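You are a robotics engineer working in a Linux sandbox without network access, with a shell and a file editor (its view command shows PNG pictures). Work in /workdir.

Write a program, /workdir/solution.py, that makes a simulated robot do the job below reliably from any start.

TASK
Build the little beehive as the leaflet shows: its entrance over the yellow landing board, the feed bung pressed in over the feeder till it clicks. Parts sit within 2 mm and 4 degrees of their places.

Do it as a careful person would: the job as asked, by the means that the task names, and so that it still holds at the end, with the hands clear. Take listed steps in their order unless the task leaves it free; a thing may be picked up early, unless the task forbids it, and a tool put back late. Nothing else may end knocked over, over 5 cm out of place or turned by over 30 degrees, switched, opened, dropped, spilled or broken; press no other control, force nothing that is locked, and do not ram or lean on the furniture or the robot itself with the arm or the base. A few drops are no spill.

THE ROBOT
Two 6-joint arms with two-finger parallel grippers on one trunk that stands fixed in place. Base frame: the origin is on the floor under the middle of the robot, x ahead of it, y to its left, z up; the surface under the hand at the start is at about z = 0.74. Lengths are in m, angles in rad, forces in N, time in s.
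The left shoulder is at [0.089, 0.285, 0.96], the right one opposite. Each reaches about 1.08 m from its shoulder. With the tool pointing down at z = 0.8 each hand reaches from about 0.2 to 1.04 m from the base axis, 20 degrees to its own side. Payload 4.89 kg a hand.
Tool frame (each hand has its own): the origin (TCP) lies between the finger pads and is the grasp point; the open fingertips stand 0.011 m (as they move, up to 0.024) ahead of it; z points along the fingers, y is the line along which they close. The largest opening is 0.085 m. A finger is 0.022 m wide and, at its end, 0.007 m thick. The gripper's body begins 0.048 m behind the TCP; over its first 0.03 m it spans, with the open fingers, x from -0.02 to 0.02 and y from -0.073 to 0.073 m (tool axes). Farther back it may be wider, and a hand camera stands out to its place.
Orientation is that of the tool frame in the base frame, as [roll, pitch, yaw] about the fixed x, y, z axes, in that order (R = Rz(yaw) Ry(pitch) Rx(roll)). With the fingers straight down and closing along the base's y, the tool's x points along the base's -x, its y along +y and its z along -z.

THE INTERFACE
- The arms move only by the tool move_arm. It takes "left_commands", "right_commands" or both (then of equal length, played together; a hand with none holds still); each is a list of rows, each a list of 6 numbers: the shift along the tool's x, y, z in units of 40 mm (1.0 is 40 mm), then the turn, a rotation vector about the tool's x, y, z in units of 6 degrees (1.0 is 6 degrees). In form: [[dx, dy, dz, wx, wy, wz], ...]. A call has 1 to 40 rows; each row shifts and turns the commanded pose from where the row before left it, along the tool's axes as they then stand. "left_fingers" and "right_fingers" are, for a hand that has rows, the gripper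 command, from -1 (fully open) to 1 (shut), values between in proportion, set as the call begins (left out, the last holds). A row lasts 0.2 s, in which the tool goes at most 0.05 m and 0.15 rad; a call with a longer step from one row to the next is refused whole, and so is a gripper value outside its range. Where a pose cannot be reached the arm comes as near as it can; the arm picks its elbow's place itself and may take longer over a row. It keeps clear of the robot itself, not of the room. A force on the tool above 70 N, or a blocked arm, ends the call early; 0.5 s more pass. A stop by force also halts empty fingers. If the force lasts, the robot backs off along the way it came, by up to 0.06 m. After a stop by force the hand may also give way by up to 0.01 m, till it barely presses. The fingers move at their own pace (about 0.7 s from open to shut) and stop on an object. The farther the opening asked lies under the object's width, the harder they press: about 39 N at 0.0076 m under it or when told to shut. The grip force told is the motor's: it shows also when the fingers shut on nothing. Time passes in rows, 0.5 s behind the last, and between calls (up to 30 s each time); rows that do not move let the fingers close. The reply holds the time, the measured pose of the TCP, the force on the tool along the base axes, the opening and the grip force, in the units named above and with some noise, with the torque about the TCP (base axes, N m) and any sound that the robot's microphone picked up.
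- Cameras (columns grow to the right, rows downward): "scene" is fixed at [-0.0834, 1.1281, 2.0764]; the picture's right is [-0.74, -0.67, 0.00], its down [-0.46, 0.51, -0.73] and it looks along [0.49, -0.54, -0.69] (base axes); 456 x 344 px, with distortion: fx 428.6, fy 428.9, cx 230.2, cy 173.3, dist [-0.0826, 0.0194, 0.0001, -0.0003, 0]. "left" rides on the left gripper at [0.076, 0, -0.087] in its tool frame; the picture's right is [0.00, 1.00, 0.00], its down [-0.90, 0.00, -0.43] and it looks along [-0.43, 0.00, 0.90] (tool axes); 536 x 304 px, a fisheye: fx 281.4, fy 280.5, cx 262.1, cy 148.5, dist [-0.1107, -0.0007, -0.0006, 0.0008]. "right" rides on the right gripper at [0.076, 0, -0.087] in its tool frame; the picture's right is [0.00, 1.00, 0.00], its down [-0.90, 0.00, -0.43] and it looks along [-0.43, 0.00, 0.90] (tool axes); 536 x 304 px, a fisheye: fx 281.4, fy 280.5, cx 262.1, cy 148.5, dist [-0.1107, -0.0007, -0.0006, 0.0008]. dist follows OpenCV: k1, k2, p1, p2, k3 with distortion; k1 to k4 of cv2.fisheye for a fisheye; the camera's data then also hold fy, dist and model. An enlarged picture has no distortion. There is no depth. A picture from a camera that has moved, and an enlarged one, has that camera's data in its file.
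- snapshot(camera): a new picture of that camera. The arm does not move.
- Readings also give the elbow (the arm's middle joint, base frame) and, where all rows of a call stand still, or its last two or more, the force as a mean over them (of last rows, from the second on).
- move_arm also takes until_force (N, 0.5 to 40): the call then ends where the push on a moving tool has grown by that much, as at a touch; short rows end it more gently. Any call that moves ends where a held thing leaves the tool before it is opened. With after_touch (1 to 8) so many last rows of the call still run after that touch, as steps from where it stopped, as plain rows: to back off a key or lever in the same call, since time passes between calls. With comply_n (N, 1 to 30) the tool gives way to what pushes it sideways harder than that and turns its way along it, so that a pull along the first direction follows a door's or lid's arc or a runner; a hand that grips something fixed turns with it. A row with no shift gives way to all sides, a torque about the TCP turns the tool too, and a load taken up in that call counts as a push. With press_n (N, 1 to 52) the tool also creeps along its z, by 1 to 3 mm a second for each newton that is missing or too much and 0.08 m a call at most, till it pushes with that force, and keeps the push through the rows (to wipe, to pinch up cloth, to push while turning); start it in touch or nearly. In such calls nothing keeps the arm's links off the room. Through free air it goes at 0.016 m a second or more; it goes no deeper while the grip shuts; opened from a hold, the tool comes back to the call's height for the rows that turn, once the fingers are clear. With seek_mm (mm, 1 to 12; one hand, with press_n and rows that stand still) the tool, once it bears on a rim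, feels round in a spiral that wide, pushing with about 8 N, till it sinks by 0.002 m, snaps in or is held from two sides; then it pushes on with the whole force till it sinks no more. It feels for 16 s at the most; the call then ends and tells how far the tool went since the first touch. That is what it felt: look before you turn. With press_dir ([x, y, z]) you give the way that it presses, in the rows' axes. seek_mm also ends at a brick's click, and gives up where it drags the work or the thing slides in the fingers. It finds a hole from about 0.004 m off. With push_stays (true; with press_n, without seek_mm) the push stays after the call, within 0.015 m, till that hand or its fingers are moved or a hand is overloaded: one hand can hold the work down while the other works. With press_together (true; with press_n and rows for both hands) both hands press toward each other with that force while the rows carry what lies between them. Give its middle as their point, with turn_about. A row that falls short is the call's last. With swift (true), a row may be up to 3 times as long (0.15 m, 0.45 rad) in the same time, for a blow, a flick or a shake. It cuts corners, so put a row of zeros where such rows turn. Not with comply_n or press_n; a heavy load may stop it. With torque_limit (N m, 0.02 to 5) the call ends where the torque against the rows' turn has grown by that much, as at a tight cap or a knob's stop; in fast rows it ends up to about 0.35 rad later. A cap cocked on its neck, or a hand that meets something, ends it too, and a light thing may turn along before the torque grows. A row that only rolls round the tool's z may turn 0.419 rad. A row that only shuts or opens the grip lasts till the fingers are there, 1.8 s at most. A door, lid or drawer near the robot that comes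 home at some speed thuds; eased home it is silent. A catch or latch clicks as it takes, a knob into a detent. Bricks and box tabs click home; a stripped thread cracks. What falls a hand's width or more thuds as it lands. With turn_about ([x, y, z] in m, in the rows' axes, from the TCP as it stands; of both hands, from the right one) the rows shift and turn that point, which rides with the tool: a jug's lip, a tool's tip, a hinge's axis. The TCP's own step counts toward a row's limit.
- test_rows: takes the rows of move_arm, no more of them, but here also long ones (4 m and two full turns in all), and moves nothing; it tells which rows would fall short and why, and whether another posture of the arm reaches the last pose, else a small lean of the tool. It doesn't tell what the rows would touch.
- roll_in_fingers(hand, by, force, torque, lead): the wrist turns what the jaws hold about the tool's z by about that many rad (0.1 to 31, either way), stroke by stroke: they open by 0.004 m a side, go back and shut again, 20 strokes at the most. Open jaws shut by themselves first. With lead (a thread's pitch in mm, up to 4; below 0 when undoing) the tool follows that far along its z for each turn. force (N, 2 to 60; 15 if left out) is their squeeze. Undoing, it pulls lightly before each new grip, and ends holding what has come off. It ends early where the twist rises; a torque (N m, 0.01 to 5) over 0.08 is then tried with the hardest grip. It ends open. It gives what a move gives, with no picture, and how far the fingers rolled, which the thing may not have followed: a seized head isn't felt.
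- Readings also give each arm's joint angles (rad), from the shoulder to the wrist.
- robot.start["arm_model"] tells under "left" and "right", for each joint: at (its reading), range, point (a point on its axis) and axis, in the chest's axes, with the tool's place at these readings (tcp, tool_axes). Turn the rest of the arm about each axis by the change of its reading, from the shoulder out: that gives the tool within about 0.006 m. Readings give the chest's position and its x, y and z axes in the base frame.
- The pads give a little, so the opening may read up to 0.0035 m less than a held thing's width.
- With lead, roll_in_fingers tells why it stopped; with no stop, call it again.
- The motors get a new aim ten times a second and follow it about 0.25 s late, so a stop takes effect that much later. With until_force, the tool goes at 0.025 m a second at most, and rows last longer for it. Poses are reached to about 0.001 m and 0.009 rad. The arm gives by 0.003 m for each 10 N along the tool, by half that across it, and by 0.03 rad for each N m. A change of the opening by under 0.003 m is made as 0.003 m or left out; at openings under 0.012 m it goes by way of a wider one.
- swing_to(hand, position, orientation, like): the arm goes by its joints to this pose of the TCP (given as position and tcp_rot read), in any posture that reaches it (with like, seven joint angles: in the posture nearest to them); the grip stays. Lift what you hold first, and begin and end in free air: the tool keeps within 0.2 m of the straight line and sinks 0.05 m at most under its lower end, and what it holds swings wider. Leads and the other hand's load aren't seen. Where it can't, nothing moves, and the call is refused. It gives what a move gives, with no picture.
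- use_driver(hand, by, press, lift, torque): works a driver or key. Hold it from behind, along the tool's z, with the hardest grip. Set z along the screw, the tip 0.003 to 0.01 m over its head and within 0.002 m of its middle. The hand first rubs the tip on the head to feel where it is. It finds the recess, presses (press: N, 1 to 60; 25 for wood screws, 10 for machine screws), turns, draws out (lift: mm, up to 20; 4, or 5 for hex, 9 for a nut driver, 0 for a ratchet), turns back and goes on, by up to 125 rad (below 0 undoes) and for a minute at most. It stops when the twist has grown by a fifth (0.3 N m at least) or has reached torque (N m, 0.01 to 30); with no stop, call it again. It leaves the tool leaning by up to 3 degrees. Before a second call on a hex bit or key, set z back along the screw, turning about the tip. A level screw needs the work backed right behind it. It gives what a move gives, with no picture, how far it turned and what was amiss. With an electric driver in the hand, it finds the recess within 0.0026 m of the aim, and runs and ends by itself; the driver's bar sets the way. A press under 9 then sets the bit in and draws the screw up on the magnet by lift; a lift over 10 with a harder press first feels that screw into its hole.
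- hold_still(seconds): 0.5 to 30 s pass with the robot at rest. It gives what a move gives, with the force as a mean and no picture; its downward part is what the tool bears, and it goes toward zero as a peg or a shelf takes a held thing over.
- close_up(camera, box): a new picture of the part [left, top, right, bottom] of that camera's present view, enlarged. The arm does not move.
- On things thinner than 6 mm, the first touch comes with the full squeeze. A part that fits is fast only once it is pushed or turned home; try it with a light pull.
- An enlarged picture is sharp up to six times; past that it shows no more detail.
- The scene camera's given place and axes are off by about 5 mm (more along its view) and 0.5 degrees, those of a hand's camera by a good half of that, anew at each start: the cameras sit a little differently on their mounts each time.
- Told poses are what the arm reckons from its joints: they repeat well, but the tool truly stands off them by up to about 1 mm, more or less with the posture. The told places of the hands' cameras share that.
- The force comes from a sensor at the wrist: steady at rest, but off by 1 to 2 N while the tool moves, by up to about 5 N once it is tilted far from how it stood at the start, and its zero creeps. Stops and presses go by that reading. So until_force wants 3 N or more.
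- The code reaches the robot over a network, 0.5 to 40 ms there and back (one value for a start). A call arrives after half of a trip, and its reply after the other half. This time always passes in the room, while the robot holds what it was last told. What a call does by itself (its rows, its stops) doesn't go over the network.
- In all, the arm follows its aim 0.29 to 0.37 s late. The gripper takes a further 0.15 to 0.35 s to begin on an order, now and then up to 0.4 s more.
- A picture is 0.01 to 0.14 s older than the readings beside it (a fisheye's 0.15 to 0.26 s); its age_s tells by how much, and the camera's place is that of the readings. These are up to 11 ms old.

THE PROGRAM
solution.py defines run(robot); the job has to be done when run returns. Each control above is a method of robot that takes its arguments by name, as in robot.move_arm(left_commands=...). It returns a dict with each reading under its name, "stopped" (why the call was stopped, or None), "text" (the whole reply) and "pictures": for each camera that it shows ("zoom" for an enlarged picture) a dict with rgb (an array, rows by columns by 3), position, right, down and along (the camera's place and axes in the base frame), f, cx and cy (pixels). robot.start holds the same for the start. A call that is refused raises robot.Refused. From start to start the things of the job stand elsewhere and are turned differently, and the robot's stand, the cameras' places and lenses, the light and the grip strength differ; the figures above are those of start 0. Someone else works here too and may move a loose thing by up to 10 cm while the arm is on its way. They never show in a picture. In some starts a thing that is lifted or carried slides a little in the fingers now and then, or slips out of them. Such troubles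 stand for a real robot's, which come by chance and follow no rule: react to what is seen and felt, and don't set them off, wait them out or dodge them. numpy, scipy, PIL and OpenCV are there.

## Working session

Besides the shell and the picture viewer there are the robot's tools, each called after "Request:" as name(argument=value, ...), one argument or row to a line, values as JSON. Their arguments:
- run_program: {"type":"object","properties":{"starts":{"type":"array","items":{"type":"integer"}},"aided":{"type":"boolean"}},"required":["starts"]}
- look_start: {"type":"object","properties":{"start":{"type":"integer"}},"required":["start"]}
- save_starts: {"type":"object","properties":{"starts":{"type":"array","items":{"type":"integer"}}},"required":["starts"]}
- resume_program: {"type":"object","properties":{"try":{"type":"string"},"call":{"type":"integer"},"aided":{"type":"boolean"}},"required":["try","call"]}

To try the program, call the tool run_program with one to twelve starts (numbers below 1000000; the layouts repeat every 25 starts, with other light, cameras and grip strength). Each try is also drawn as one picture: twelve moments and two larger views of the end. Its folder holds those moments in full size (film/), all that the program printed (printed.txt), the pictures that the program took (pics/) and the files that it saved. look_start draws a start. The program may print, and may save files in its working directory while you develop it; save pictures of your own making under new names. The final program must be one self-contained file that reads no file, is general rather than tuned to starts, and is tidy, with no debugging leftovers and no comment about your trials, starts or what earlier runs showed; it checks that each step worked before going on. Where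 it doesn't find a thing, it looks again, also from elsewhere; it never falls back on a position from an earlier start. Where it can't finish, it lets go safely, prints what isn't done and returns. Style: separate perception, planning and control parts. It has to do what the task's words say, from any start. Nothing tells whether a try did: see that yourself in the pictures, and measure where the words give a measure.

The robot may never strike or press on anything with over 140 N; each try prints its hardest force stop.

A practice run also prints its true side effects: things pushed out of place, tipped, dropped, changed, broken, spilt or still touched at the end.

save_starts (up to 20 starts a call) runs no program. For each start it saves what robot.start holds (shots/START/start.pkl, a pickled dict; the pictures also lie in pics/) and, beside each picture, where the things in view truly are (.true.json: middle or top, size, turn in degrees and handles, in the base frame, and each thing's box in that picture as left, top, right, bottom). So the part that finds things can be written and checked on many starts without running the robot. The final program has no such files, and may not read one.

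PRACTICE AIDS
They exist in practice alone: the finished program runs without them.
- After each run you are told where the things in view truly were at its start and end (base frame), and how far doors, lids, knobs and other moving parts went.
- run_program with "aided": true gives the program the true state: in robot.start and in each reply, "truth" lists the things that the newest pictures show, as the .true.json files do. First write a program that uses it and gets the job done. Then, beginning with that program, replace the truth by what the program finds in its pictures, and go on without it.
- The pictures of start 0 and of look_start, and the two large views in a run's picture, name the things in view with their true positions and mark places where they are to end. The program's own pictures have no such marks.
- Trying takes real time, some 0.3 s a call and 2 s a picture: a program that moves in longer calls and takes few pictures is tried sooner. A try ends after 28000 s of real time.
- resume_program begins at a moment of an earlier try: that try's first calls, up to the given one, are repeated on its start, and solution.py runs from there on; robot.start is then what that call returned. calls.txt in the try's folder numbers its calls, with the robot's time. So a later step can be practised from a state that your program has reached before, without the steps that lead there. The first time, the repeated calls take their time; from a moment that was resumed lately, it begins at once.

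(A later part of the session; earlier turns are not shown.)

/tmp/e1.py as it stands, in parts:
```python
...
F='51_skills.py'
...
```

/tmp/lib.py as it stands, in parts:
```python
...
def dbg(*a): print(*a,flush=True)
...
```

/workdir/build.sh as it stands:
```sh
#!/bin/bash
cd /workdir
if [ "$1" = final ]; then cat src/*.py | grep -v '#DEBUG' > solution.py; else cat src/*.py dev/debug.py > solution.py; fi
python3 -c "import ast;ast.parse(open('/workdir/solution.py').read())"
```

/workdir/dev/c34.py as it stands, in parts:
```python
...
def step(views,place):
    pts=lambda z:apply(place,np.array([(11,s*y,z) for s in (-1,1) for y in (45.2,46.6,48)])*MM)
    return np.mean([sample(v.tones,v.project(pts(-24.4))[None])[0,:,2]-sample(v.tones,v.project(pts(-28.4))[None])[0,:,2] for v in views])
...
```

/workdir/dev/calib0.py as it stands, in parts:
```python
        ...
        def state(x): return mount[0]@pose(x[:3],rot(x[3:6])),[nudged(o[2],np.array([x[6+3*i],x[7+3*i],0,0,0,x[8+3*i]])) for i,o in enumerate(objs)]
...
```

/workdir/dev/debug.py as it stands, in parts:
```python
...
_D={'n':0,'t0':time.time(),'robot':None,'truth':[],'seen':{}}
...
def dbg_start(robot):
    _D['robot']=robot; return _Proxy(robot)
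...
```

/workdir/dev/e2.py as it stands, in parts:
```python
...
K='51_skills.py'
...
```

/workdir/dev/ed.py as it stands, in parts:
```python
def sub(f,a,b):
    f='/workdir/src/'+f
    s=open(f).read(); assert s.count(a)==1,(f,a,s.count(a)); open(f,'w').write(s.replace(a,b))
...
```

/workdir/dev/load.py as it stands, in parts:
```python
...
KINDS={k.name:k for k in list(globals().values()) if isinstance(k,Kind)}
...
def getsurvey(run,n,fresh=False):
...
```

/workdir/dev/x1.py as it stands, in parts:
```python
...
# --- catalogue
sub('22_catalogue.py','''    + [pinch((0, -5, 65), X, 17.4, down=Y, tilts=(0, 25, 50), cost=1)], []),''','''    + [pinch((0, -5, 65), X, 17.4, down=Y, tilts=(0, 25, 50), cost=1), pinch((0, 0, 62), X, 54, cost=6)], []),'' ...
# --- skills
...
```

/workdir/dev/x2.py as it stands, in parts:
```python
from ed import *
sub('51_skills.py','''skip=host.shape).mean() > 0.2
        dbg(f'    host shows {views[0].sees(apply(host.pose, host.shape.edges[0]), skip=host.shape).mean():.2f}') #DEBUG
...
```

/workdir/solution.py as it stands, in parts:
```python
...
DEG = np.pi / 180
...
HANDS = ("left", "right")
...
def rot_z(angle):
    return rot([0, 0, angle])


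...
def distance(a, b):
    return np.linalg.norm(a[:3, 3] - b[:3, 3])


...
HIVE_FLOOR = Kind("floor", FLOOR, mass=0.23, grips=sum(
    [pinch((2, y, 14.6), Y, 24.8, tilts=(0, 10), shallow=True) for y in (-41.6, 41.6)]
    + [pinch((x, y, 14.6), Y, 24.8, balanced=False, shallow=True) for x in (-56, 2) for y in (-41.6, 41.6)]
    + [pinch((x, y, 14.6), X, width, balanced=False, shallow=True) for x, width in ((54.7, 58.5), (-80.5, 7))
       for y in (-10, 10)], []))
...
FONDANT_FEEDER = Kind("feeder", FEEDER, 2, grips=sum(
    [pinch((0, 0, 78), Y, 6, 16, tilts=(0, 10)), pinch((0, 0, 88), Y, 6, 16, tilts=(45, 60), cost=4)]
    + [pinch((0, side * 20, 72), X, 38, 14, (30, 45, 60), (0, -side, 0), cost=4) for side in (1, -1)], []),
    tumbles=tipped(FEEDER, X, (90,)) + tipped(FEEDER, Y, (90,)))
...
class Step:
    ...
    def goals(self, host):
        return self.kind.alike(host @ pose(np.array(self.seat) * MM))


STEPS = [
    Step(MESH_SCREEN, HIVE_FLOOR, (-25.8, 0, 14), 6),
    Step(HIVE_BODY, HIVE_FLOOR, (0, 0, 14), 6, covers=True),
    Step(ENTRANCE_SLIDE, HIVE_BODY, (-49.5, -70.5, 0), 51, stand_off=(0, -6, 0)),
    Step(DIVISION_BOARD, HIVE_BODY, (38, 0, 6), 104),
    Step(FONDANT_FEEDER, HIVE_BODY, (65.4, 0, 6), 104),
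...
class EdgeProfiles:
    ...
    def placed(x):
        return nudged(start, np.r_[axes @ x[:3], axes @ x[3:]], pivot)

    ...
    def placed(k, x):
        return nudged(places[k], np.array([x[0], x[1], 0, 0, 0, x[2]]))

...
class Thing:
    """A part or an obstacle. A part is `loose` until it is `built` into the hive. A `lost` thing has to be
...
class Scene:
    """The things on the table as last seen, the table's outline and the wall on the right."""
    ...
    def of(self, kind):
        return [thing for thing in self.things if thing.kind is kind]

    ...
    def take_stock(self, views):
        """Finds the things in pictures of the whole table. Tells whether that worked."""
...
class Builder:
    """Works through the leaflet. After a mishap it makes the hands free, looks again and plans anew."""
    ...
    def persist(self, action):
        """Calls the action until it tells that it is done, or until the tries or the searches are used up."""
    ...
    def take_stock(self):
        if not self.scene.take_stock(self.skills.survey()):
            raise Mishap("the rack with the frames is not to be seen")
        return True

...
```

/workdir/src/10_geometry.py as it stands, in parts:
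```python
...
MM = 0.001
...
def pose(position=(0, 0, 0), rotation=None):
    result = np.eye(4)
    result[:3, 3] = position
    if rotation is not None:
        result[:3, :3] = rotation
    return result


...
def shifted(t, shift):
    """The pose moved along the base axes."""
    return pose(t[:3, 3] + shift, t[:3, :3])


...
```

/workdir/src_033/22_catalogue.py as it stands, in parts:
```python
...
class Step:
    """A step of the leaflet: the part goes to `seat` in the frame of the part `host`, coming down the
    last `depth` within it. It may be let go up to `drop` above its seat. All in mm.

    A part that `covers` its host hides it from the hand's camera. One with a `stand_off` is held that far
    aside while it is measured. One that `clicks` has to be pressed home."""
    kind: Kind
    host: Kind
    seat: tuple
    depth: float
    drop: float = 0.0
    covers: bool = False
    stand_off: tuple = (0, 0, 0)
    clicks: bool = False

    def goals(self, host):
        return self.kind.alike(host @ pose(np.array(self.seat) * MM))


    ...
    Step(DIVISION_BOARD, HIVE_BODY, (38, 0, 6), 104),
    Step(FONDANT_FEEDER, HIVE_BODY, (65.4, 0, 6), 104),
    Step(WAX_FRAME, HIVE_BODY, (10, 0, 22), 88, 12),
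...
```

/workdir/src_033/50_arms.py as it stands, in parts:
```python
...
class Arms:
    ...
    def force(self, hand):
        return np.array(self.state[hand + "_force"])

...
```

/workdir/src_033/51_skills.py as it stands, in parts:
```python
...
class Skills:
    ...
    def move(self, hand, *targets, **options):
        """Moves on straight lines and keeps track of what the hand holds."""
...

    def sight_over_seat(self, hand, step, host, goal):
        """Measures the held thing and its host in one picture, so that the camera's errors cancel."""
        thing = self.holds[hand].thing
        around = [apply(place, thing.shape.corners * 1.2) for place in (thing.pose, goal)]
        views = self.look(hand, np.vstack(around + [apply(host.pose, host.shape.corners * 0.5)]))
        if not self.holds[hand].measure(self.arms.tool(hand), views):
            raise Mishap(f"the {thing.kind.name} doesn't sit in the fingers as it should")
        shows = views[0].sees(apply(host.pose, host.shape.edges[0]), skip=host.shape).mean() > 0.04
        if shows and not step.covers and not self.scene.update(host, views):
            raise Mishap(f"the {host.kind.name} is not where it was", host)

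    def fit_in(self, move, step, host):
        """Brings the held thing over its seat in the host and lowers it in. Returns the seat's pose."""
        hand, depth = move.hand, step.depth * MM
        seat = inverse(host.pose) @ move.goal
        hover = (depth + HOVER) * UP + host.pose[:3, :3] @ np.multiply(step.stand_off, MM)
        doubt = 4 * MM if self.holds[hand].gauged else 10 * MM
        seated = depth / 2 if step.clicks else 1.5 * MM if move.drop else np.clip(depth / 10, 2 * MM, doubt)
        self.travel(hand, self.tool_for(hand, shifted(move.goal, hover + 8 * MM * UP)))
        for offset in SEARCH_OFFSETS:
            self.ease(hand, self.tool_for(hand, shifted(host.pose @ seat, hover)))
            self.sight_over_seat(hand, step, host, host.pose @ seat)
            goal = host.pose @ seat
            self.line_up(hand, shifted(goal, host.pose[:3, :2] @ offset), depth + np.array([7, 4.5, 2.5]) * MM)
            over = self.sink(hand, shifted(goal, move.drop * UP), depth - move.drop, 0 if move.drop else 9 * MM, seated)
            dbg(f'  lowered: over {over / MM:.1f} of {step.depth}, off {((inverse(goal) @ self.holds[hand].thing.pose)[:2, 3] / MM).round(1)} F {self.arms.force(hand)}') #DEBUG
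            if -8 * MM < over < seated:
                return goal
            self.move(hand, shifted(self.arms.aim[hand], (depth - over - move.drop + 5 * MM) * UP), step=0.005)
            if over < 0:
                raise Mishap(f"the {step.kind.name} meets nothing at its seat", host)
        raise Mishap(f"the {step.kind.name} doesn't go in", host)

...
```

```bash
cd /workdir/dev; cat > y2.py <<'E'
from ed import *
sub('22_catalogue.py','''    aside while it is measured. One that `clicks` has to be pressed home."""''','''    aside while it is measured. One that `clicks` has to be pressed home. One in a `roomy` seat is not guided
    to its place and has to be centred."""''')
sub('22_catalogue.py','''    clicks: bool = False
''','''    clicks: bool = False
    roomy: bool = False
''')
sub('22_catalogue.py','(65.4, 0, 6), 104),','(65.2, 0, 6), 104, roomy=True),')
sub('51_skills.py','''    def sight_over_seat(self''','''    def centre(self, hand, place):
        """Eases the held thing, which stands in its seat, off the ground and right over the place."""
        thing = self.holds[hand].thing
        target = np.r_[place[:2, 3], thing.pose[2, 3] + MM]
        for _ in range(6):
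            off = target - thing.pose[:3, 3]
            dbg('    centre', (off / MM).round(1), self.arms.force(hand), self.arms.state['stopped']) #DEBUG
            if np.linalg.norm(off[:2]) < 0.5 * MM:
                break
            self.move(hand, shifted(self.arms.aim[hand], 0.7 * off), step=0.005, until_force=4)

    def sight_over_seat(self''')
sub('51_skills.py','''            if -8 * MM < over < seated:
                return goal
''','''            if -8 * MM < over < seated:
                if step.roomy:
                    self.centre(hand, shifted(goal, host.pose[:3, :2] @ offset / 3))
                return goal
''')
E
python3 y2.py; cat mkres.py; cat resume_tail.py; cd ..; for s in 99 105 106; do grep -n -B2 "STEP feeder" runs/032_start$s/log.txt | cut -c1-90; done
```

```text
# python3 mkres.py RUN FIT NSTEPS_DONE  -> /workdir/dev/resume_tail.py (append to a dev build)
from load import *
import base64
run,n,done=sys.argv[1],int(sys.argv[2]),int(sys.argv[3])
vs,_=getsurvey(run,1,fresh=True); sc=Scene(); sc.take_stock(vs)
d=pickle.load(open(f'/workdir/runs/{run}/f{n:03d}.pkl','rb'))
things=[(d['kind'],d['before'])]
for b,l,h,p in d['hidden'][1:]:
    k=[k for k in KINDS.values() if k.shape.low.shape==l.shape and np.allclose(k.shape.low,l)]
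    things.append((k[0].name,p))
cams={v.hand:(v.source.mount,v.source.table_tone) for v in vs}
print([(a,p[:3,3].round(3)) for a,p in things])
blob=base64.b64encode(pickle.dumps(dict(things=[(a,p.tolist()) for a,p in things],cams=cams,table=sc.table,wall=sc.wall_y,done=done))).decode()
open('/workdir/dev/resume_tail.py','w').write(f'''
import base64
_R=pickle.loads(base64.b64decode("{blob}"))
def run(robot):
    robot=dbg_start(robot)
    st=dict(robot.hold_still(seconds=0.5)); st['pictures']={{h:robot.snapshot(camera=h)['pictures'][h] for h in HANDS}}; robot.start=st
    b=Builder(robot); K={{k.name:k for k in list(globals().values()) if isinstance(k,Kind)}}
    b.scene.things=[Thing(K[a],np.array(p)) for a,p in _R['things']]; b.scene.table=_R['table']; b.scene.wall_y=_R['wall']
    for h in HANDS: b.arms.cameras[h].mount,b.arms.cameras[h].table_tone=_R['cams'][h]
    fl=b.scene.of(HIVE_FLOOR)[0]; fl.built=True; b.planner.site=fl.pose
    for s in STEPS[:_R['done']]:
        g=s.goals(b.scene.of(s.host)[0].pose)[0]; t=min(b.scene.of(s.kind),key=lambda t:distance(t.pose,g)); t.built=True; b.placed[s]=t,'left'
    try:
        for s in STEPS[_R['done']:]: b.persist(functools.partial(b.do_step,s))
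    finally: b.withdraw()
''')

import base64
_R=pickle.loads(base64.b64decode("gASVNw4AAAAAAAB9lCiMBnRoaW5nc5RdlCiMCWNlbGwgcGx1Z5RdlChdlChHP+///+g0a/BHPmGX/oKsnH1HvzODG6aekp1HP+nfoFC4cLllXZQoRz5nFda/wrQMRz/v///unUS8Rz8wra7sl+BXR7/bhSUu9OMyZV2UKEc/M4MbpTA1X0e/MK2u7kR8gkc/7///1tGwr0c/560J+j9e2mVdlChHAAAAAAAAAABHAAAAAAAAAABHAAAAAAAAAABHP/AAAAAAAABlZYaUjARib2R5lF2UKF2UKEc/7/8dKmHrzUc/jh4TkF6N7Uc/LmhdAKJHh0c/5yVAlCByIWVdlChHv44eKXTghERHP+//HK04trRHP0eFUovI8tVHP5ObUNlmSzdlXZQoR78tBVNximDRR79HoUpRmuhqRz/v//9nPuw2Rz/oI4hIgRpfZV2UKEcAAAAAAAAAAEcAAAAAAAAAAEcAAAAAAAAAAEc/8AAAAAAAAGVlhpSMBHJvb2aUXZQoXZQoRz+zN7wu9jDHR7/v6OKB6WKVR78e/cIyen8BRz/srLWtKKclZV2UKEc/7+jihaL22kc/sze8MrLkQUe+yJvPx4DPgEe/zTFTRwdX/WVdlChHPui/J/6tthVHvx7Yl+KJlRZHP+////w+841HP+etYD05Kk5lXZQoRwAAAAAAAAAARwAAAAAAAAAARwAAAAAAAAAARz/wAAAAAAAAZWWGlIwLY3Jvd24gYm9hcmSUXZQoXZQoRz/v/x0qYevKRz+OHhOQXo3sRz8uaF0AokeFRz/nJXQmaCl3ZV2UKEe/jh4pdOCEQ0c/7/8crTi2s0c/R4VSi8jy1Ec/k69C7j8irmVdlChHvy0FU3GKYNFHv0ehSlGa6GhHP+///2c+7DZHP+uH4lT7/y9lXZQoRwAAAAAAAAAARwAAAAAAAAAARwAAAAAAAAAARz/wAAAAAAAAZWWGlIwFZmxvb3KUXZQoXZQoRz/v/x0qYevPRz+OHhOQXo3vRz8uaF0AokeHRz/nJTnEberUZV2UKEe/jh4pdOCEQ0c/7/8crTi2tUc/R4VSi8jy1Uc/k5iudgrcoGVdlChHvy0FU3GKYM5Hv0ehSlGa6GpHP+///2c+7DZHP+ew2Cnf91JlXZQoRwAAAAAAAAAARwAAAAAAAAAARwAAAAAAAAAARz/wAAAAAAAAZWWGlIwEcmFja5RdlChdlChHv9ggnDfU+ddHP+2jke2qVqVHP0BCl5SAzJtHP+cYSNinuJRlXZQoR7/to5Ga3vLkR7/YIJ1FN0NjRz9DLxdjdolDRz/U1xYWPS4xZV2UKEc/R+X+pY8paEe/L1AdqnkUl0c/7///YeVknUc/56+jcaBgXGVdlChHAAAAAAAAAABHAAAAAAAAAABHAAAAAAAAAABHP/AAAAAAAABlZYaUjA5kaXZpc2lvbiBib2FyZJRdlChdlChHv+//HSph69FHv44eE5Beji9HPy5oXQCiR5FHP+hchqdvp7VlXZQoRz+OHil04ISJR7/v/xytOLa0Rz9HhVKLyPLXRz+TCfOlIAiaZV2UKEc/LQVTcYpg10c/R6FKUZroa0c/7///Zz7sOkc/6FSdjAeUMGVdlChHAAAAAAAAAABHAAAAAAAAAABHAAAAAAAAAABHP/AAAAAAAABlZYaUjAl3YXggZnJhbWWUXZQoXZQoR7/v/x0qYevNR7+OHhOQXo4yRz8uaF0AokeHRz/ndzSIpX1pZV2UKEc/jh4pdOCEi0e/7/8crTi2tEc/R4VSi8jy1Uc/k3jnmD1C52VdlChHPy0FU3GKYMFHP0ehSlGa6GtHP+///2c+7DZHP+jXvPiD+/5lXZQoRwAAAAAAAAAARwAAAAAAAAAARwAAAAAAAAAARz/wAAAAAAAAZWWGlGg0XZQoXZQoR7/v/x0qYevNR7+OHhOQXo44Rz8uaF0AokeDRz/mUFM6Uhe/ZV2UKEc/jh4pdOCEi0e/7/8crTi2uEc/R4VSi8jy10c/lAOwBVng7mVdlChHPy0FU3GKYM9HP0ehSlGa6GxHP+///2c+7DpHP+jXza/Oq/plXZQoRwAAAAAAAAAARwAAAAAAAAAARwAAAAAAAAAARz/wAAAAAAAAZWWGlGg0XZQoXZQoR7/v/x0qYevRR7+OHhOQXo42Rz8uaF0AokeFRz/lKXHr/rIRZV2UKEc/jh4pdOCEjke/7/8crTi2tEc/R4VSi8jy1Uc/lI54cnZ++2VdlChHPy0FU3GKYNdHP0ehSlGa6GhHP+///2c+7DpHP+jX3mcZW/plXZQoRwAAAAAA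AAAARwAAAAAAAAAARwAAAAAAAAAARz/wAAAAAAAAZWWGlIwGZmVlZGVylF2UKF2UKEc/7/8dKmHry0c/jh4TkF6N70c/LmhdAKJHhkc/6Tz2Z1FDTmVdlChHv44eKXTghENHP+//HK04trRHP0eFUovI8tRHP5KgUpCoHo1lXZQoR78tBVNximDRR79HoUpRmuhqRz/v//9nPuw0Rz/oVJDTA1sLZV2UKEcAAAAAAAAAAEcAAAAAAAAAAEcAAAAAAAAAAEc/8AAAAAAAAGVlhpSMC21lc2ggc2NyZWVulF2UKF2UKEc/7/8dKmHrz0c/jh4TkF6N70c/LmhdAKJHh0c/5lHr6MsT7mVdlChHv44eKXTghENHP+//HK04trVHP0eFUovI8tVHP5P+xuNUZx5lXZQoR78tBVNximDOR79HoUpRmuhqRz/v//9nPuw2Rz/oI5RDVH7mZV2UKEcAAAAAAAAAAEcAAAAAAAAAAEcAAAAAAAAAAEc/8AAAAAAAAGVlhpSMCWZlZWQgYnVuZ5RdlChdlChHP+//HSph68pHP44eE5BejepHPy5oXQCiR4RHP+kSj4gRcHJlXZQoR7+OHil04IRDRz/v/xytOLazRz9HhVKLyPLWRz+Sx1+taVENZV2UKEe/LQVTcYpg0Ue/R6FKUZroaEc/7///Zz7sNkc/64/3h9EdOGVdlChHAAAAAAAAAABHAAAAAAAAAABHAAAAAAAAAABHP/AAAAAAAABlZYaUjA5lbnRyYW5jZSBzbGlkZZRdlChdlChHP+//HSph681HP44eE5BejexHPy5oXQCiR4tHP+WHTIqXfp9lXZQoR7+OHil04IRERz/v/xytOLayRz9HhVKLyPLVR7+p6oDRT87HZV2UKEe/LQVTcYpgzUe/R6FKUZroaUc/7///Zz7sNkc/6CQJ4u2nD2VdlChHAAAAAAAAAABHAAAAAAAAAABHAAAAAAAAAABHP/AAAAAAAABlZYaUjApidW5nIGJsb2NrlF2UKF2UKEe/U95whtLqSUc/7//+cIHvtUc/IWDi2dWwMUc/5j52Jzp842VdlChHv+///nPU5rJHv1PeZj/ha4VHvxLwT2Ib10tHv9gPPb7CmmVlXZQoR78S5YQnTj1DR78hY9KX58b3Rz/v///54UgRRz/nrKnKFbxlZV2UKEcAAAAAAAAAAEcAAAAAAAAAAEcAAAAAAAAAAEc/8AAAAAAAAGVlhpSMB2xlYWZsZXSUXZQoXZQoRz/v+wJ4vwVnR7+h3ljJ99wnRwAAAAAAAAAARz/xFocrAgxKZV2UKEc/od5YyffcJ0c/7/sCeL8FZ0cAAAAAAAAAAEe/0i0OVgQYk2VdlChHAAAAAAAAAABHAAAAAAAAAABHP/AAAAAAAABHP+euFHrhR65lXZQoRwAAAAAAAAAARwAAAAAAAAAARwAAAAAAAAAARz/wAAAAAAAAZWWGlGWMBGNhbXOUfZQojARsZWZ0lIwWbnVtcHkuX2NvcmUubXVsdGlhcnJheZSMDF9yZWNvbnN0cnVjdJSTlIwFbnVtcHmUjAduZGFycmF5lJOUSwCFlEMBYpSHlFKUKEsBSwRLBIaUaHeMBWR0eXBllJOUjAJmOJSJiIeUUpQoSwOMATyUTk5OSv////9K/////0sAdJRiiUOAo+OPbfv/7z+f0TD/P9lSv6HV81UVjVw/IR+JDlGHYL/0RBoTUudSP/N2nbf6/+8/0HNWa1GLX79WL/F/rKY+P5j6gVzGg1y/3phoybuTXz8pQ8vt+P/vP0wCHd8Vd2w/AAAAAAAAAAAAAAAAAAAAAAAAAAAAAAAAAAAAAAAA8D+UdJRiaHZoeUsAhZRoe4eUUpQoSwFLA4WUaIOJQxgAAADAW6zLPwAAAODuFtY/AAAAAAAAAICUdJRihpSMBXJpZ2h0lGh2aHlLAIWUaHuHlFKUKEsBSwRLBIaUaIOJQ4DzbIld3P/vP0mhLl5PVWY//Jd7FBcbdT+M7nonjqNMvw1tTyPGaWa/RCEeavT/7z98ZyS4R+1eP5SNEuMVHla/0hE+C6oVdb8bA13VRihfv6I6LWzg/+8/DaJwEDmAZb8AAAAAAAAAAAAAAAAAAAAAAAAAAAAAAAAAAAAAAADwP5R0lGJodmh5SwCFlGh7h5RSlChLAUsDhZRog4lDGAAAAAB/F84/AAAAwHOz1T8AAAAAAAAAAJR0lGKGlHWMBXRhYmxllGh2aHlLAIWUaHuHlFKUKEsBSw9LAUsCh5RogIwCZjSUiYiHlFKUKEsDaIROTk5K/////0r/////SwB0lGKJQ3hGPKM/6k/6vilcnz++nxo/2/meP6abJD+Nl54/3SQmP4XrkT8Uric/qvGCP7ByKD8/NR4/sHIoPwis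HD8Uric/9WoZP7SGCr4IrBw/MzMTvz81Hj/P9xO/bed7P8/3E79mZoY/MzMTv1pkiz+YbhK/6SaRPylcD7+UdJRijAR3YWxslGh0jAZzY2FsYXKUk5RopEMEaZEtv5SGlFKUjARkb25llEsKdS4="))
def run(robot):
    robot=dbg_start(robot)
    st=dict(robot.hold_still(seconds=0.5)); st['pictures']={h:robot.snapshot(camera=h)['pictures'][h] for h in HANDS}; robot.start=st
    b=Builder(robot); K={k.name:k for k in list(globals().values()) if isinstance(k,Kind)}
    b.scene.things=[Thing(K[a],np.array(p)) for a,p in _R['things']]; b.scene.table=_R['table']; b.scene.wall_y=_R['wall']
    for h in HANDS: b.arms.cameras[h].mount,b.arms.cameras[h].table_tone=_R['cams'][h]
    fl=b.scene.of(HIVE_FLOOR)[0]; fl.built=True; b.planner.site=fl.pose
    for s in STEPS[:_R['done']]:
        g=s.goals(b.scene.of(s.host)[0].pose)[0]; t=min(b.scene.of(s.kind),key=lambda t:distance(t.pose,g)); t.built=True; b.placed[s]=t,'left'
    try:
        for s in STEPS[_R['done']:]: b.persist(functools.partial(b.do_step,s))
    finally: b.withdraw()
68-  lowered: over -0.1 of 104, off [-0.3  0.3] F [-0.2  0.3  1.3]
69-  #36 inspect division board q0.66 d[-0.3 -1.   0. ] r[ 0.   0.  -0.1] | err[-0.4 -0.5 
70:STEP feeder left tilt 10 cost 0.5 t=470.6
58-  lowered: over 0.1 of 104, off [ 1.3 -0.2] F [-0.4  0.5  0.4]
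59-  #31 inspect division board q0.69 d[-2.  -0.1  0. ] r[-0.   0.   0.2] | err[-0.2 -1.2 
60:STEP feeder left tilt 0 cost 0.6 t=388.4
65-  lowered: over 0.1 of 104, off [0.9 0.6] F [0.3 0.6 1.6]
66-  #35 inspect division board q0.35 d[1.1 0.3 0. ] r[-0.  -0.  -0.2] | err[0.5 0.1 0.4] 
67:STEP feeder right tilt 10 cost 0.8 t=471.5
```

```bash
cd /workdir/dev; export OMP_NUM_THREADS=1; cat > mk2.py <<'E'
from load import *
import base64
out={}
for run,n,t in (('032_start106',36,471.5),('032_start105',32,388.4)):
    vs,_=getsurvey(run,1,fresh=True); sc=Scene(); sc.take_stock(vs)
    d=pickle.load(open(f'/workdir/runs/{run}/f{n:03d}.pkl','rb'))
    things=[(d['kind'],d['before'])]
    for b,l,h,p in d['hidden'][1:]:
        k=[k for k in KINDS.values() if k.shape.low.shape==l.shape and np.allclose(k.shape.low,l)]
        things.append((k[0].name,p))
    out[t]=dict(things=[(a,p.tolist()) for a,p in things],cams={v.hand:(v.source.mount,v.source.table_tone) for v in vs},table=sc.table,wall=sc.wall_y,done=4)
    print(run,d['kind'],len(things),[l.strip() for l in open(f'/workdir/runs/{run}/calls.txt') if f' {t} s' in l])
blob=base64.b64encode(pickle.dumps(out)).decode()
open('/workdir/dev/resume_tail.py','w').write(f'''
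import base64
_A=pickle.loads(base64.b64decode("{blob}"))
def run(robot):
    robot=dbg_start(robot)
    st=dict(robot.hold_still(seconds=0.5)); st['pictures']={{h:robot.snapshot(camera=h)['pictures'][h] for h in HANDS}}; robot.start=st
    _R=_A[min(_A,key=lambda t:abs(t-st['clock']))]
    b=Builder(robot); K={{k.name:k for k in list(globals().values()) if isinstance(k,Kind)}}
    b.scene.things=[Thing(K[a],np.array(p)) for a,p in _R['things']]; b.scene.table=_R['table']; b.scene.wall_y=_R['wall']
    for h in HANDS: b.arms.cameras[h].mount,b.arms.cameras[h].table_tone=_R['cams'][h]
    fl=b.scene.of(HIVE_FLOOR)[0]; fl.built=True; b.planner.site=fl.pose
    for s in STEPS[:4]:
        g=s.goals(b.scene.of(s.host)[0].pose)[0]; t=min(b.scene.of(s.kind),key=lambda t:distance(t.pose,g)); t.built=True; b.placed[s]=t,'left'
    for k in range(5):
        b.persist(functools.partial(b.do_step,STEPS[4]))
        T={{t['name']:t for t in _D['truth']}}; B,F=T['hive body'],T['fondant feeder']
        dbg('TRUE',(rot_z(-B['yaw']*DEG)@(np.array(F['centre'])-B['centre'])/MM-[65.2,5.5,0]).round(1),F['yaw']-B['yaw'],B['centre'])
        b.scene.of(FONDANT_FEEDER)[0].built=False
''')
E
cd ..; ./build.sh; cd dev; python3 mk2.py && cat resume_tail.py >> ../solution.py
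```

```text
  locate body q0.34 (needs 0.14) [0.924 0.256 0.74 ]
  locate roof q0.43 (needs 0.14) [ 0.951 -0.296  0.74 ]
  locate crown board q0.44 (needs 0.14) [ 0.74  -0.241  0.74 ]
  locate floor q0.34 (needs 0.14) [1.013 0.049 0.74 ]
  locate feeder q0.35 (needs 0.14) [0.729 0.077 0.74 ]
  locate mesh screen q0.41 (needs 0.14) [ 0.748 -0.051  0.74 ]
  locate feed bung q0.40 (needs 0.14) [ 0.926 -0.133  0.74 ]
  locate cell plug q0.25 (needs 0.14) [ 0.761 -0.49   0.74 ]
  locate entrance slide q0.23 (needs 0.14) [0.734 0.463 0.742]
  locate bung block q0.36 (needs 0.14) [ 0.745 -0.426  0.74 ]
032_start106 feeder 16 ['244 471.5 s hold_still']
  locate body q0.40 (needs 0.14) [0.917 0.172 0.74 ]
  locate roof q0.52 (needs 0.14) [ 0.898 -0.35   0.74 ]
  locate crown board q0.48 (needs 0.14) [ 0.691 -0.314  0.74 ]
  locate floor q0.39 (needs 0.14) [ 0.842 -0.079  0.74 ]
  locate feeder q0.32 (needs 0.14) [0.667 0.098 0.74 ]
  locate mesh screen q0.46 (needs 0.14) [ 0.67  -0.134  0.74 ]
  locate feed bung q0.35 (needs 0.14) [ 0.611 -0.446  0.74 ]
  locate cell plug q0.33 (needs 0.14) [ 0.715 -0.578  0.74 ]
  locate entrance slide q0.23 (needs 0.14) [1.002 0.311 0.74 ]
  locate bung block q0.40 (needs 0.14) [ 0.695 -0.475  0.74 ]
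032_start105 feeder 16 ['208 388.4 s hold_still', '209 388.4 s snapshot']
```

Request:
resume_program(
  try="032_start106",
  call=244,
  aided=true,
)

```text
start 106: the program ran to its end; ended at 719 s after 163 calls; force stops 0; side effects: none; picture: runs/034_start106/film.png
truly, at the start (base frame, m): hive floor middle [1.017, 0.03, 0.75], turned 7.0 degrees; mesh screen middle [0.748, -0.051, 0.749], turned -26.0 degrees; hive body middle [0.919, 0.257, 0.795], turned -106.0 degrees; entrance slide middle [0.773, 0.468, 0.745], turned 96.0 degrees; division board middle [0.735, 0.182, 0.796], turned -90.0 degrees; wax frame middle [0.735, 0.32, 0.788], turned -90.0 degrees; wax frame middle [0.735, 0.274, 0.788], turned -90.0 degrees; wax frame middle [0.735, 0.228, 0.788], turned -90.0 degrees; fondant feeder middle [0.73, 0.076, 0.788], turned 160.0 degrees; crown board middle [0.74, -0.241, 0.755], turned -98.0 degrees; cell plug middle [0.759, -0.49, 0.757], turned 112.0 degrees; hive roof middle [0.951, -0.296, 0.764], turned 81.0 degrees; feed bung middle [0.927, -0.132, 0.753], turned -88.0 degrees; frame rack middle [0.735, 0.27, 0.751], turned -90.0 degrees; bung block middle [0.745, -0.425, 0.752], turned -90.0 degrees
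truly, at the end (base frame, m): hive floor middle [0.786, -0.018, 0.75], turned 0.0 degrees; mesh screen middle [0.759, 0.001, 0.763], turned 0.0 degrees; hive body middle [0.786, -0.004, 0.809], turned 0.0 degrees; entrance slide middle [0.735, -0.078, 0.791], turned 0.0 degrees; division board middle [0.823, 0.002, 0.808], turned 0.0 degrees; wax frame middle [0.735, 0.32, 0.788], turned -90.0 degrees; wax frame middle [0.735, 0.274, 0.788], turned -90.0 degrees; wax frame middle [0.735, 0.228, 0.788], turned -90.0 degrees; fondant feeder middle [0.851, 0.002, 0.808], turned 180.0 degrees; crown board middle [0.74, -0.241, 0.755], turned -98.0 degrees; cell plug middle [0.759, -0.49, 0.757], turned 112.0 degrees; hive roof middle [0.951, -0.296, 0.764], turned 81.0 degrees; feed bung middle [0.927, -0.132, 0.753], turned -88.0 degrees; frame rack middle [0.735, 0.27, 0.751], turned -90.0 degrees; bung block middle [0.745, -0.425, 0.752], turned -90.0 degrees
```

Request:
resume_program(
  try="032_start105",
  call=209,
  aided=true,
)

```text
start 105: the program ran to its end; ended at 608 s after 143 calls; force stops 0; side effects: none; picture: runs/035_start105/film.png
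truly, at the start (base frame, m): hive floor middle [0.858, -0.071, 0.75], turned 117.0 degrees; mesh screen middle [0.67, -0.135, 0.749], turned -95.0 degrees; hive body middle [0.914, 0.177, 0.795], turned -160.0 degrees; entrance slide middle [0.975, 0.337, 0.745], turned -137.0 degrees; division board middle [0.722, 0.194, 0.796], turned -87.0 degrees; wax frame middle [0.714, 0.331, 0.788], turned -87.0 degrees; wax frame middle [0.717, 0.285, 0.788], turned -87.0 degrees; wax frame middle [0.719, 0.239, 0.788], turned -87.0 degrees; fondant feeder middle [0.666, 0.098, 0.788], turned 52.0 degrees; crown board middle [0.69, -0.315, 0.755], turned -90.0 degrees; cell plug middle [0.715, -0.579, 0.757], turned 120.0 degrees; hive roof middle [0.897, -0.351, 0.764], turned -67.0 degrees; feed bung middle [0.61, -0.447, 0.753], turned -160.0 degrees; bung block middle [0.695, -0.475, 0.752], turned -90.0 degrees; frame rack middle [0.717, 0.281, 0.751], turned -87.0 degrees
truly, at the end (base frame, m): hive floor middle [0.698, 0.04, 0.75], turned 90.0 degrees; mesh screen middle [0.679, 0.013, 0.763], turned -90.0 degrees; hive body middle [0.685, 0.04, 0.809], turned 90.0 degrees; entrance slide middle [0.759, -0.01, 0.791], turned 90.0 degrees; division board middle [0.68, 0.076, 0.808], turned -90.0 degrees; wax frame middle [0.714, 0.331, 0.788], turned -87.0 degrees; wax frame middle [0.717, 0.285, 0.788], turned -87.0 degrees; wax frame middle [0.719, 0.24, 0.788], turned -87.0 degrees; fondant feeder middle [0.68, 0.106, 0.808], turned 90.0 degrees; crown board middle [0.69, -0.315, 0.755], turned -90.0 degrees; cell plug middle [0.715, -0.579, 0.757], turned 120.0 degrees; hive roof middle [0.897, -0.351, 0.764], turned -67.0 degrees; feed bung middle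 [0.61, -0.447, 0.753], turned -160.0 degrees; frame rack middle [0.717, 0.282, 0.751], turned -87.0 degrees
```

```bash
cd /workdir/runs; for r in 034_start106 035_start105; do echo == $r; grep "centre\|TRUE\|lowered\|MISHAP\|SOUND" $r/log.txt | cut -c1-100; done
```

```text
== 034_start106
  lowered: over -0.1 of 104, off [-0.4 -0.4] F [-1.4  0.5  0.7]
    centre [-0.4 -0.4  1. ] [-1.4  0.5  0.7] stopped in row 38 (right hand): the force on the tool c
    centre [-0.5  0.1  1.3] [-1.7  0.4 -2.7] None
    centre [-0.6  0.1 -0.8] [-1.1  0.3 -2.4] None
    centre [-0.3 -0.1  0.1] [-1.1  0.2 -2.5] None
TRUE [-0.2 -0.5 -1. ] -180.0 [0.782, -0.004, 0.809]
  lowered: over 0.3 of 104, off [-0.5 -0.1] F [-0.2  0.  -1.8]
    centre [-0.5 -0.1  1. ] [-0.2  0.  -1.8] stopped in row 37 (left hand): the force on the tool ch
TRUE [ 0.8 -0.5 -1. ] 180.0 [0.783, -0.004, 0.809]
  lowered: over 102.4 of 104, off [0.7 0.5] F [-0.5  0.6 -2.1]
  lowered: over 0.5 of 104, off [ 0.1 -0.3] F [ 0.1  0.2 -1.9]
    centre [ 0.1 -0.3  1. ] [ 0.1  0.2 -1.9] stopped in row 37 (left hand): the force on the tool ch
TRUE [ 0.8  0.5 -1. ] 180.0 [0.783, -0.004, 0.809]
  lowered: over 1.0 of 104, off [ 1.6 -0.1] F [-0.1  0.3 -0.9]
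    centre [ 1.6 -0.1  1. ] [-0.1  0.3 -0.9] stopped in row 37 (left hand): the force on the tool ch
    centre [ 0.5 -0.9  0.8] [-0.2 -0.2 -2. ] None
    centre [ 0.7 -0.2  0.5] [-2.2  0.3 -1.9] None
    centre [-0.2  0.2  0.2] [-1.1 -0.5 -2.2] None
TRUE [-0.2 -0.5 -1. ] 180.0 [0.784, -0.004, 0.809]
  lowered: over 102.3 of 104, off [0.2 0. ] F [-0.4 -0.4 -2.3]
  lowered: over 0.2 of 104, off [0.7 0.4] F [-0.5 -0.2  0. ]
    centre [0.7 0.4 1. ] [-0.5 -0.2  0. ] stopped in row 37 (left hand): the force on the tool chang
    centre [ 1.6 -1.   0.7] [-0.5 -0.5 -3.1] None
    centre [ 0.8 -0.2  0. ] [-0.9  0.  -2.4] None
    centre [ 0.8  0.3 -0.1] [-2.1  0.9 -2.9] None
    centre [ 0.6  0.5 -0.2] [-2.4 -0.6 -3. ] None
    centre [-1.2  0.3 -0.3] [-2.2 -0.9 -2.2] None
TRUE [-0.2  0.5 -1. ] 180.0 [0.786, -0.004, 0.809]
== 035_start105
  lowered: over -0.2 of 104, off [-1.   0.2] F [-0.4 -0.2 -2.2]
    centre [0.2 1.  1. ] [-0.4 -0.2 -2.2] stopped in row 36 (left hand): the force on the tool chang
    centre [-0.   1.   0.8] [-0.5 -0.1 -2.1] None
    centre [-0.2 -0.8  0.4] [-0.1 -0.6 -1.9] None
    centre [ 0.7 -0.1 -0.4] [ 0.4 -0.6 -2.1] None
    centre [-0.4  0.  -0.2] [-0.4  0.  -2.6] None
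TRUE [-0.2 -0.5 -1. ] 0.0 [0.685, 0.039, 0.809]
  lowered: over 0.1 of 104, off [-0.1 -0.7] F [-1.7 -0.7 -2.2]
    centre [-0.7  0.1  1. ] [-1.7 -0.7 -2.2] stopped in row 37 (right hand): the force on the tool c
    centre [-0.4  0.2  0.7] [-1.2 -3.1 -2.4] None
TRUE [ 0.8 -0.5 -1. ] 0.0 [0.685, 0.039, 0.809]
  lowered: over 0.3 of 104, off [ 0.  -0.6] F [-1.8 -0.5 -1.9]
    centre [-0.6 -0.   1. ] [-1.8 -0.5 -1.9] stopped in row 37 (right hand): the force on the tool c
    centre [-0.3 -0.   0.7] [-1.1 -2.3 -2.8] None
TRUE [ 0.8 -0.5 -1. ] 0.0 [0.685, 0.04, 0.809]
  lowered: over 0.5 of 104, off [ 0.3 -0.2] F [-1.9 -0.2 -2.1]
    centre [-0.2 -0.3  1. ] [-1.9 -0.2 -2.1] stopped in row 37 (right hand): the force on the tool c
TRUE [ 0.8 -0.5 -1. ] 0.0 [0.685, 0.04, 0.809]
  lowered: over 0.1 of 104, off [-0.8  0.2] F [-2.2 -0.3 -2.2]
    centre [0.2 0.8 1. ] [-2.2 -0.3 -2.2] stopped in row 37 (right hand): the force on the tool chan
    centre [0.2 0.7 0.7] [-2.2 -0.2 -2.2] None
    centre [0.6 0.6 0.5] [-1.8 -2.4 -2.8] None
    centre [-0.1  0.2  0. ] [-2.6 -2.9 -2.5] None
TRUE [ 0.8 -0.5 -1. ] 0.0 [0.685, 0.04, 0.809]
```

```bash
cd /workdir; ./build.sh final; cp -r src src_036; grep -c "dbg\|DEBUG\|pickle\|open(\|truth\|base64" solution.py; awk 'length>120' solution.py | wc -l; diff runs/033_start111/solution.py solution.py; python3 -c "import solution; print('imports fine')"; rm -rf __pycache__; md5sum solution.py
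```

```text
0
0
480c480,481
<     aside while it is measured. One that `clicks` has to be pressed home."""
---
>     aside while it is measured. One that `clicks` has to be pressed home. One in a `roomy` seat is not guided
>     to its place and has to be centred."""
488a490
>     roomy: bool = False
499c501
<     Step(FONDANT_FEEDER, HIVE_BODY, (65.4, 0, 6), 104),
---
>     Step(FONDANT_FEEDER, HIVE_BODY, (65.2, 0, 6), 104, roomy=True),
2320a2323,2332
>     def centre(self, hand, place):
>         """Eases the held thing, which stands in its seat, off the ground and right over the place."""
>         thing = self.holds[hand].thing
>         target = np.r_[place[:2, 3], thing.pose[2, 3] + MM]
>         for _ in range(6):
>             off = target - thing.pose[:3, 3]
>             if np.linalg.norm(off[:2]) < 0.5 * MM:
>                 break
>             self.move(hand, shifted(self.arms.aim[hand], 0.7 * off), step=0.005, until_force=4)
> 
2346a2359,2360
>                 if step.roomy:
>                     self.centre(hand, shifted(goal, host.pose[:3, :2] @ offset / 3))
imports fine
21b667fbc32e03088c528a685a211a52  solution.py
```

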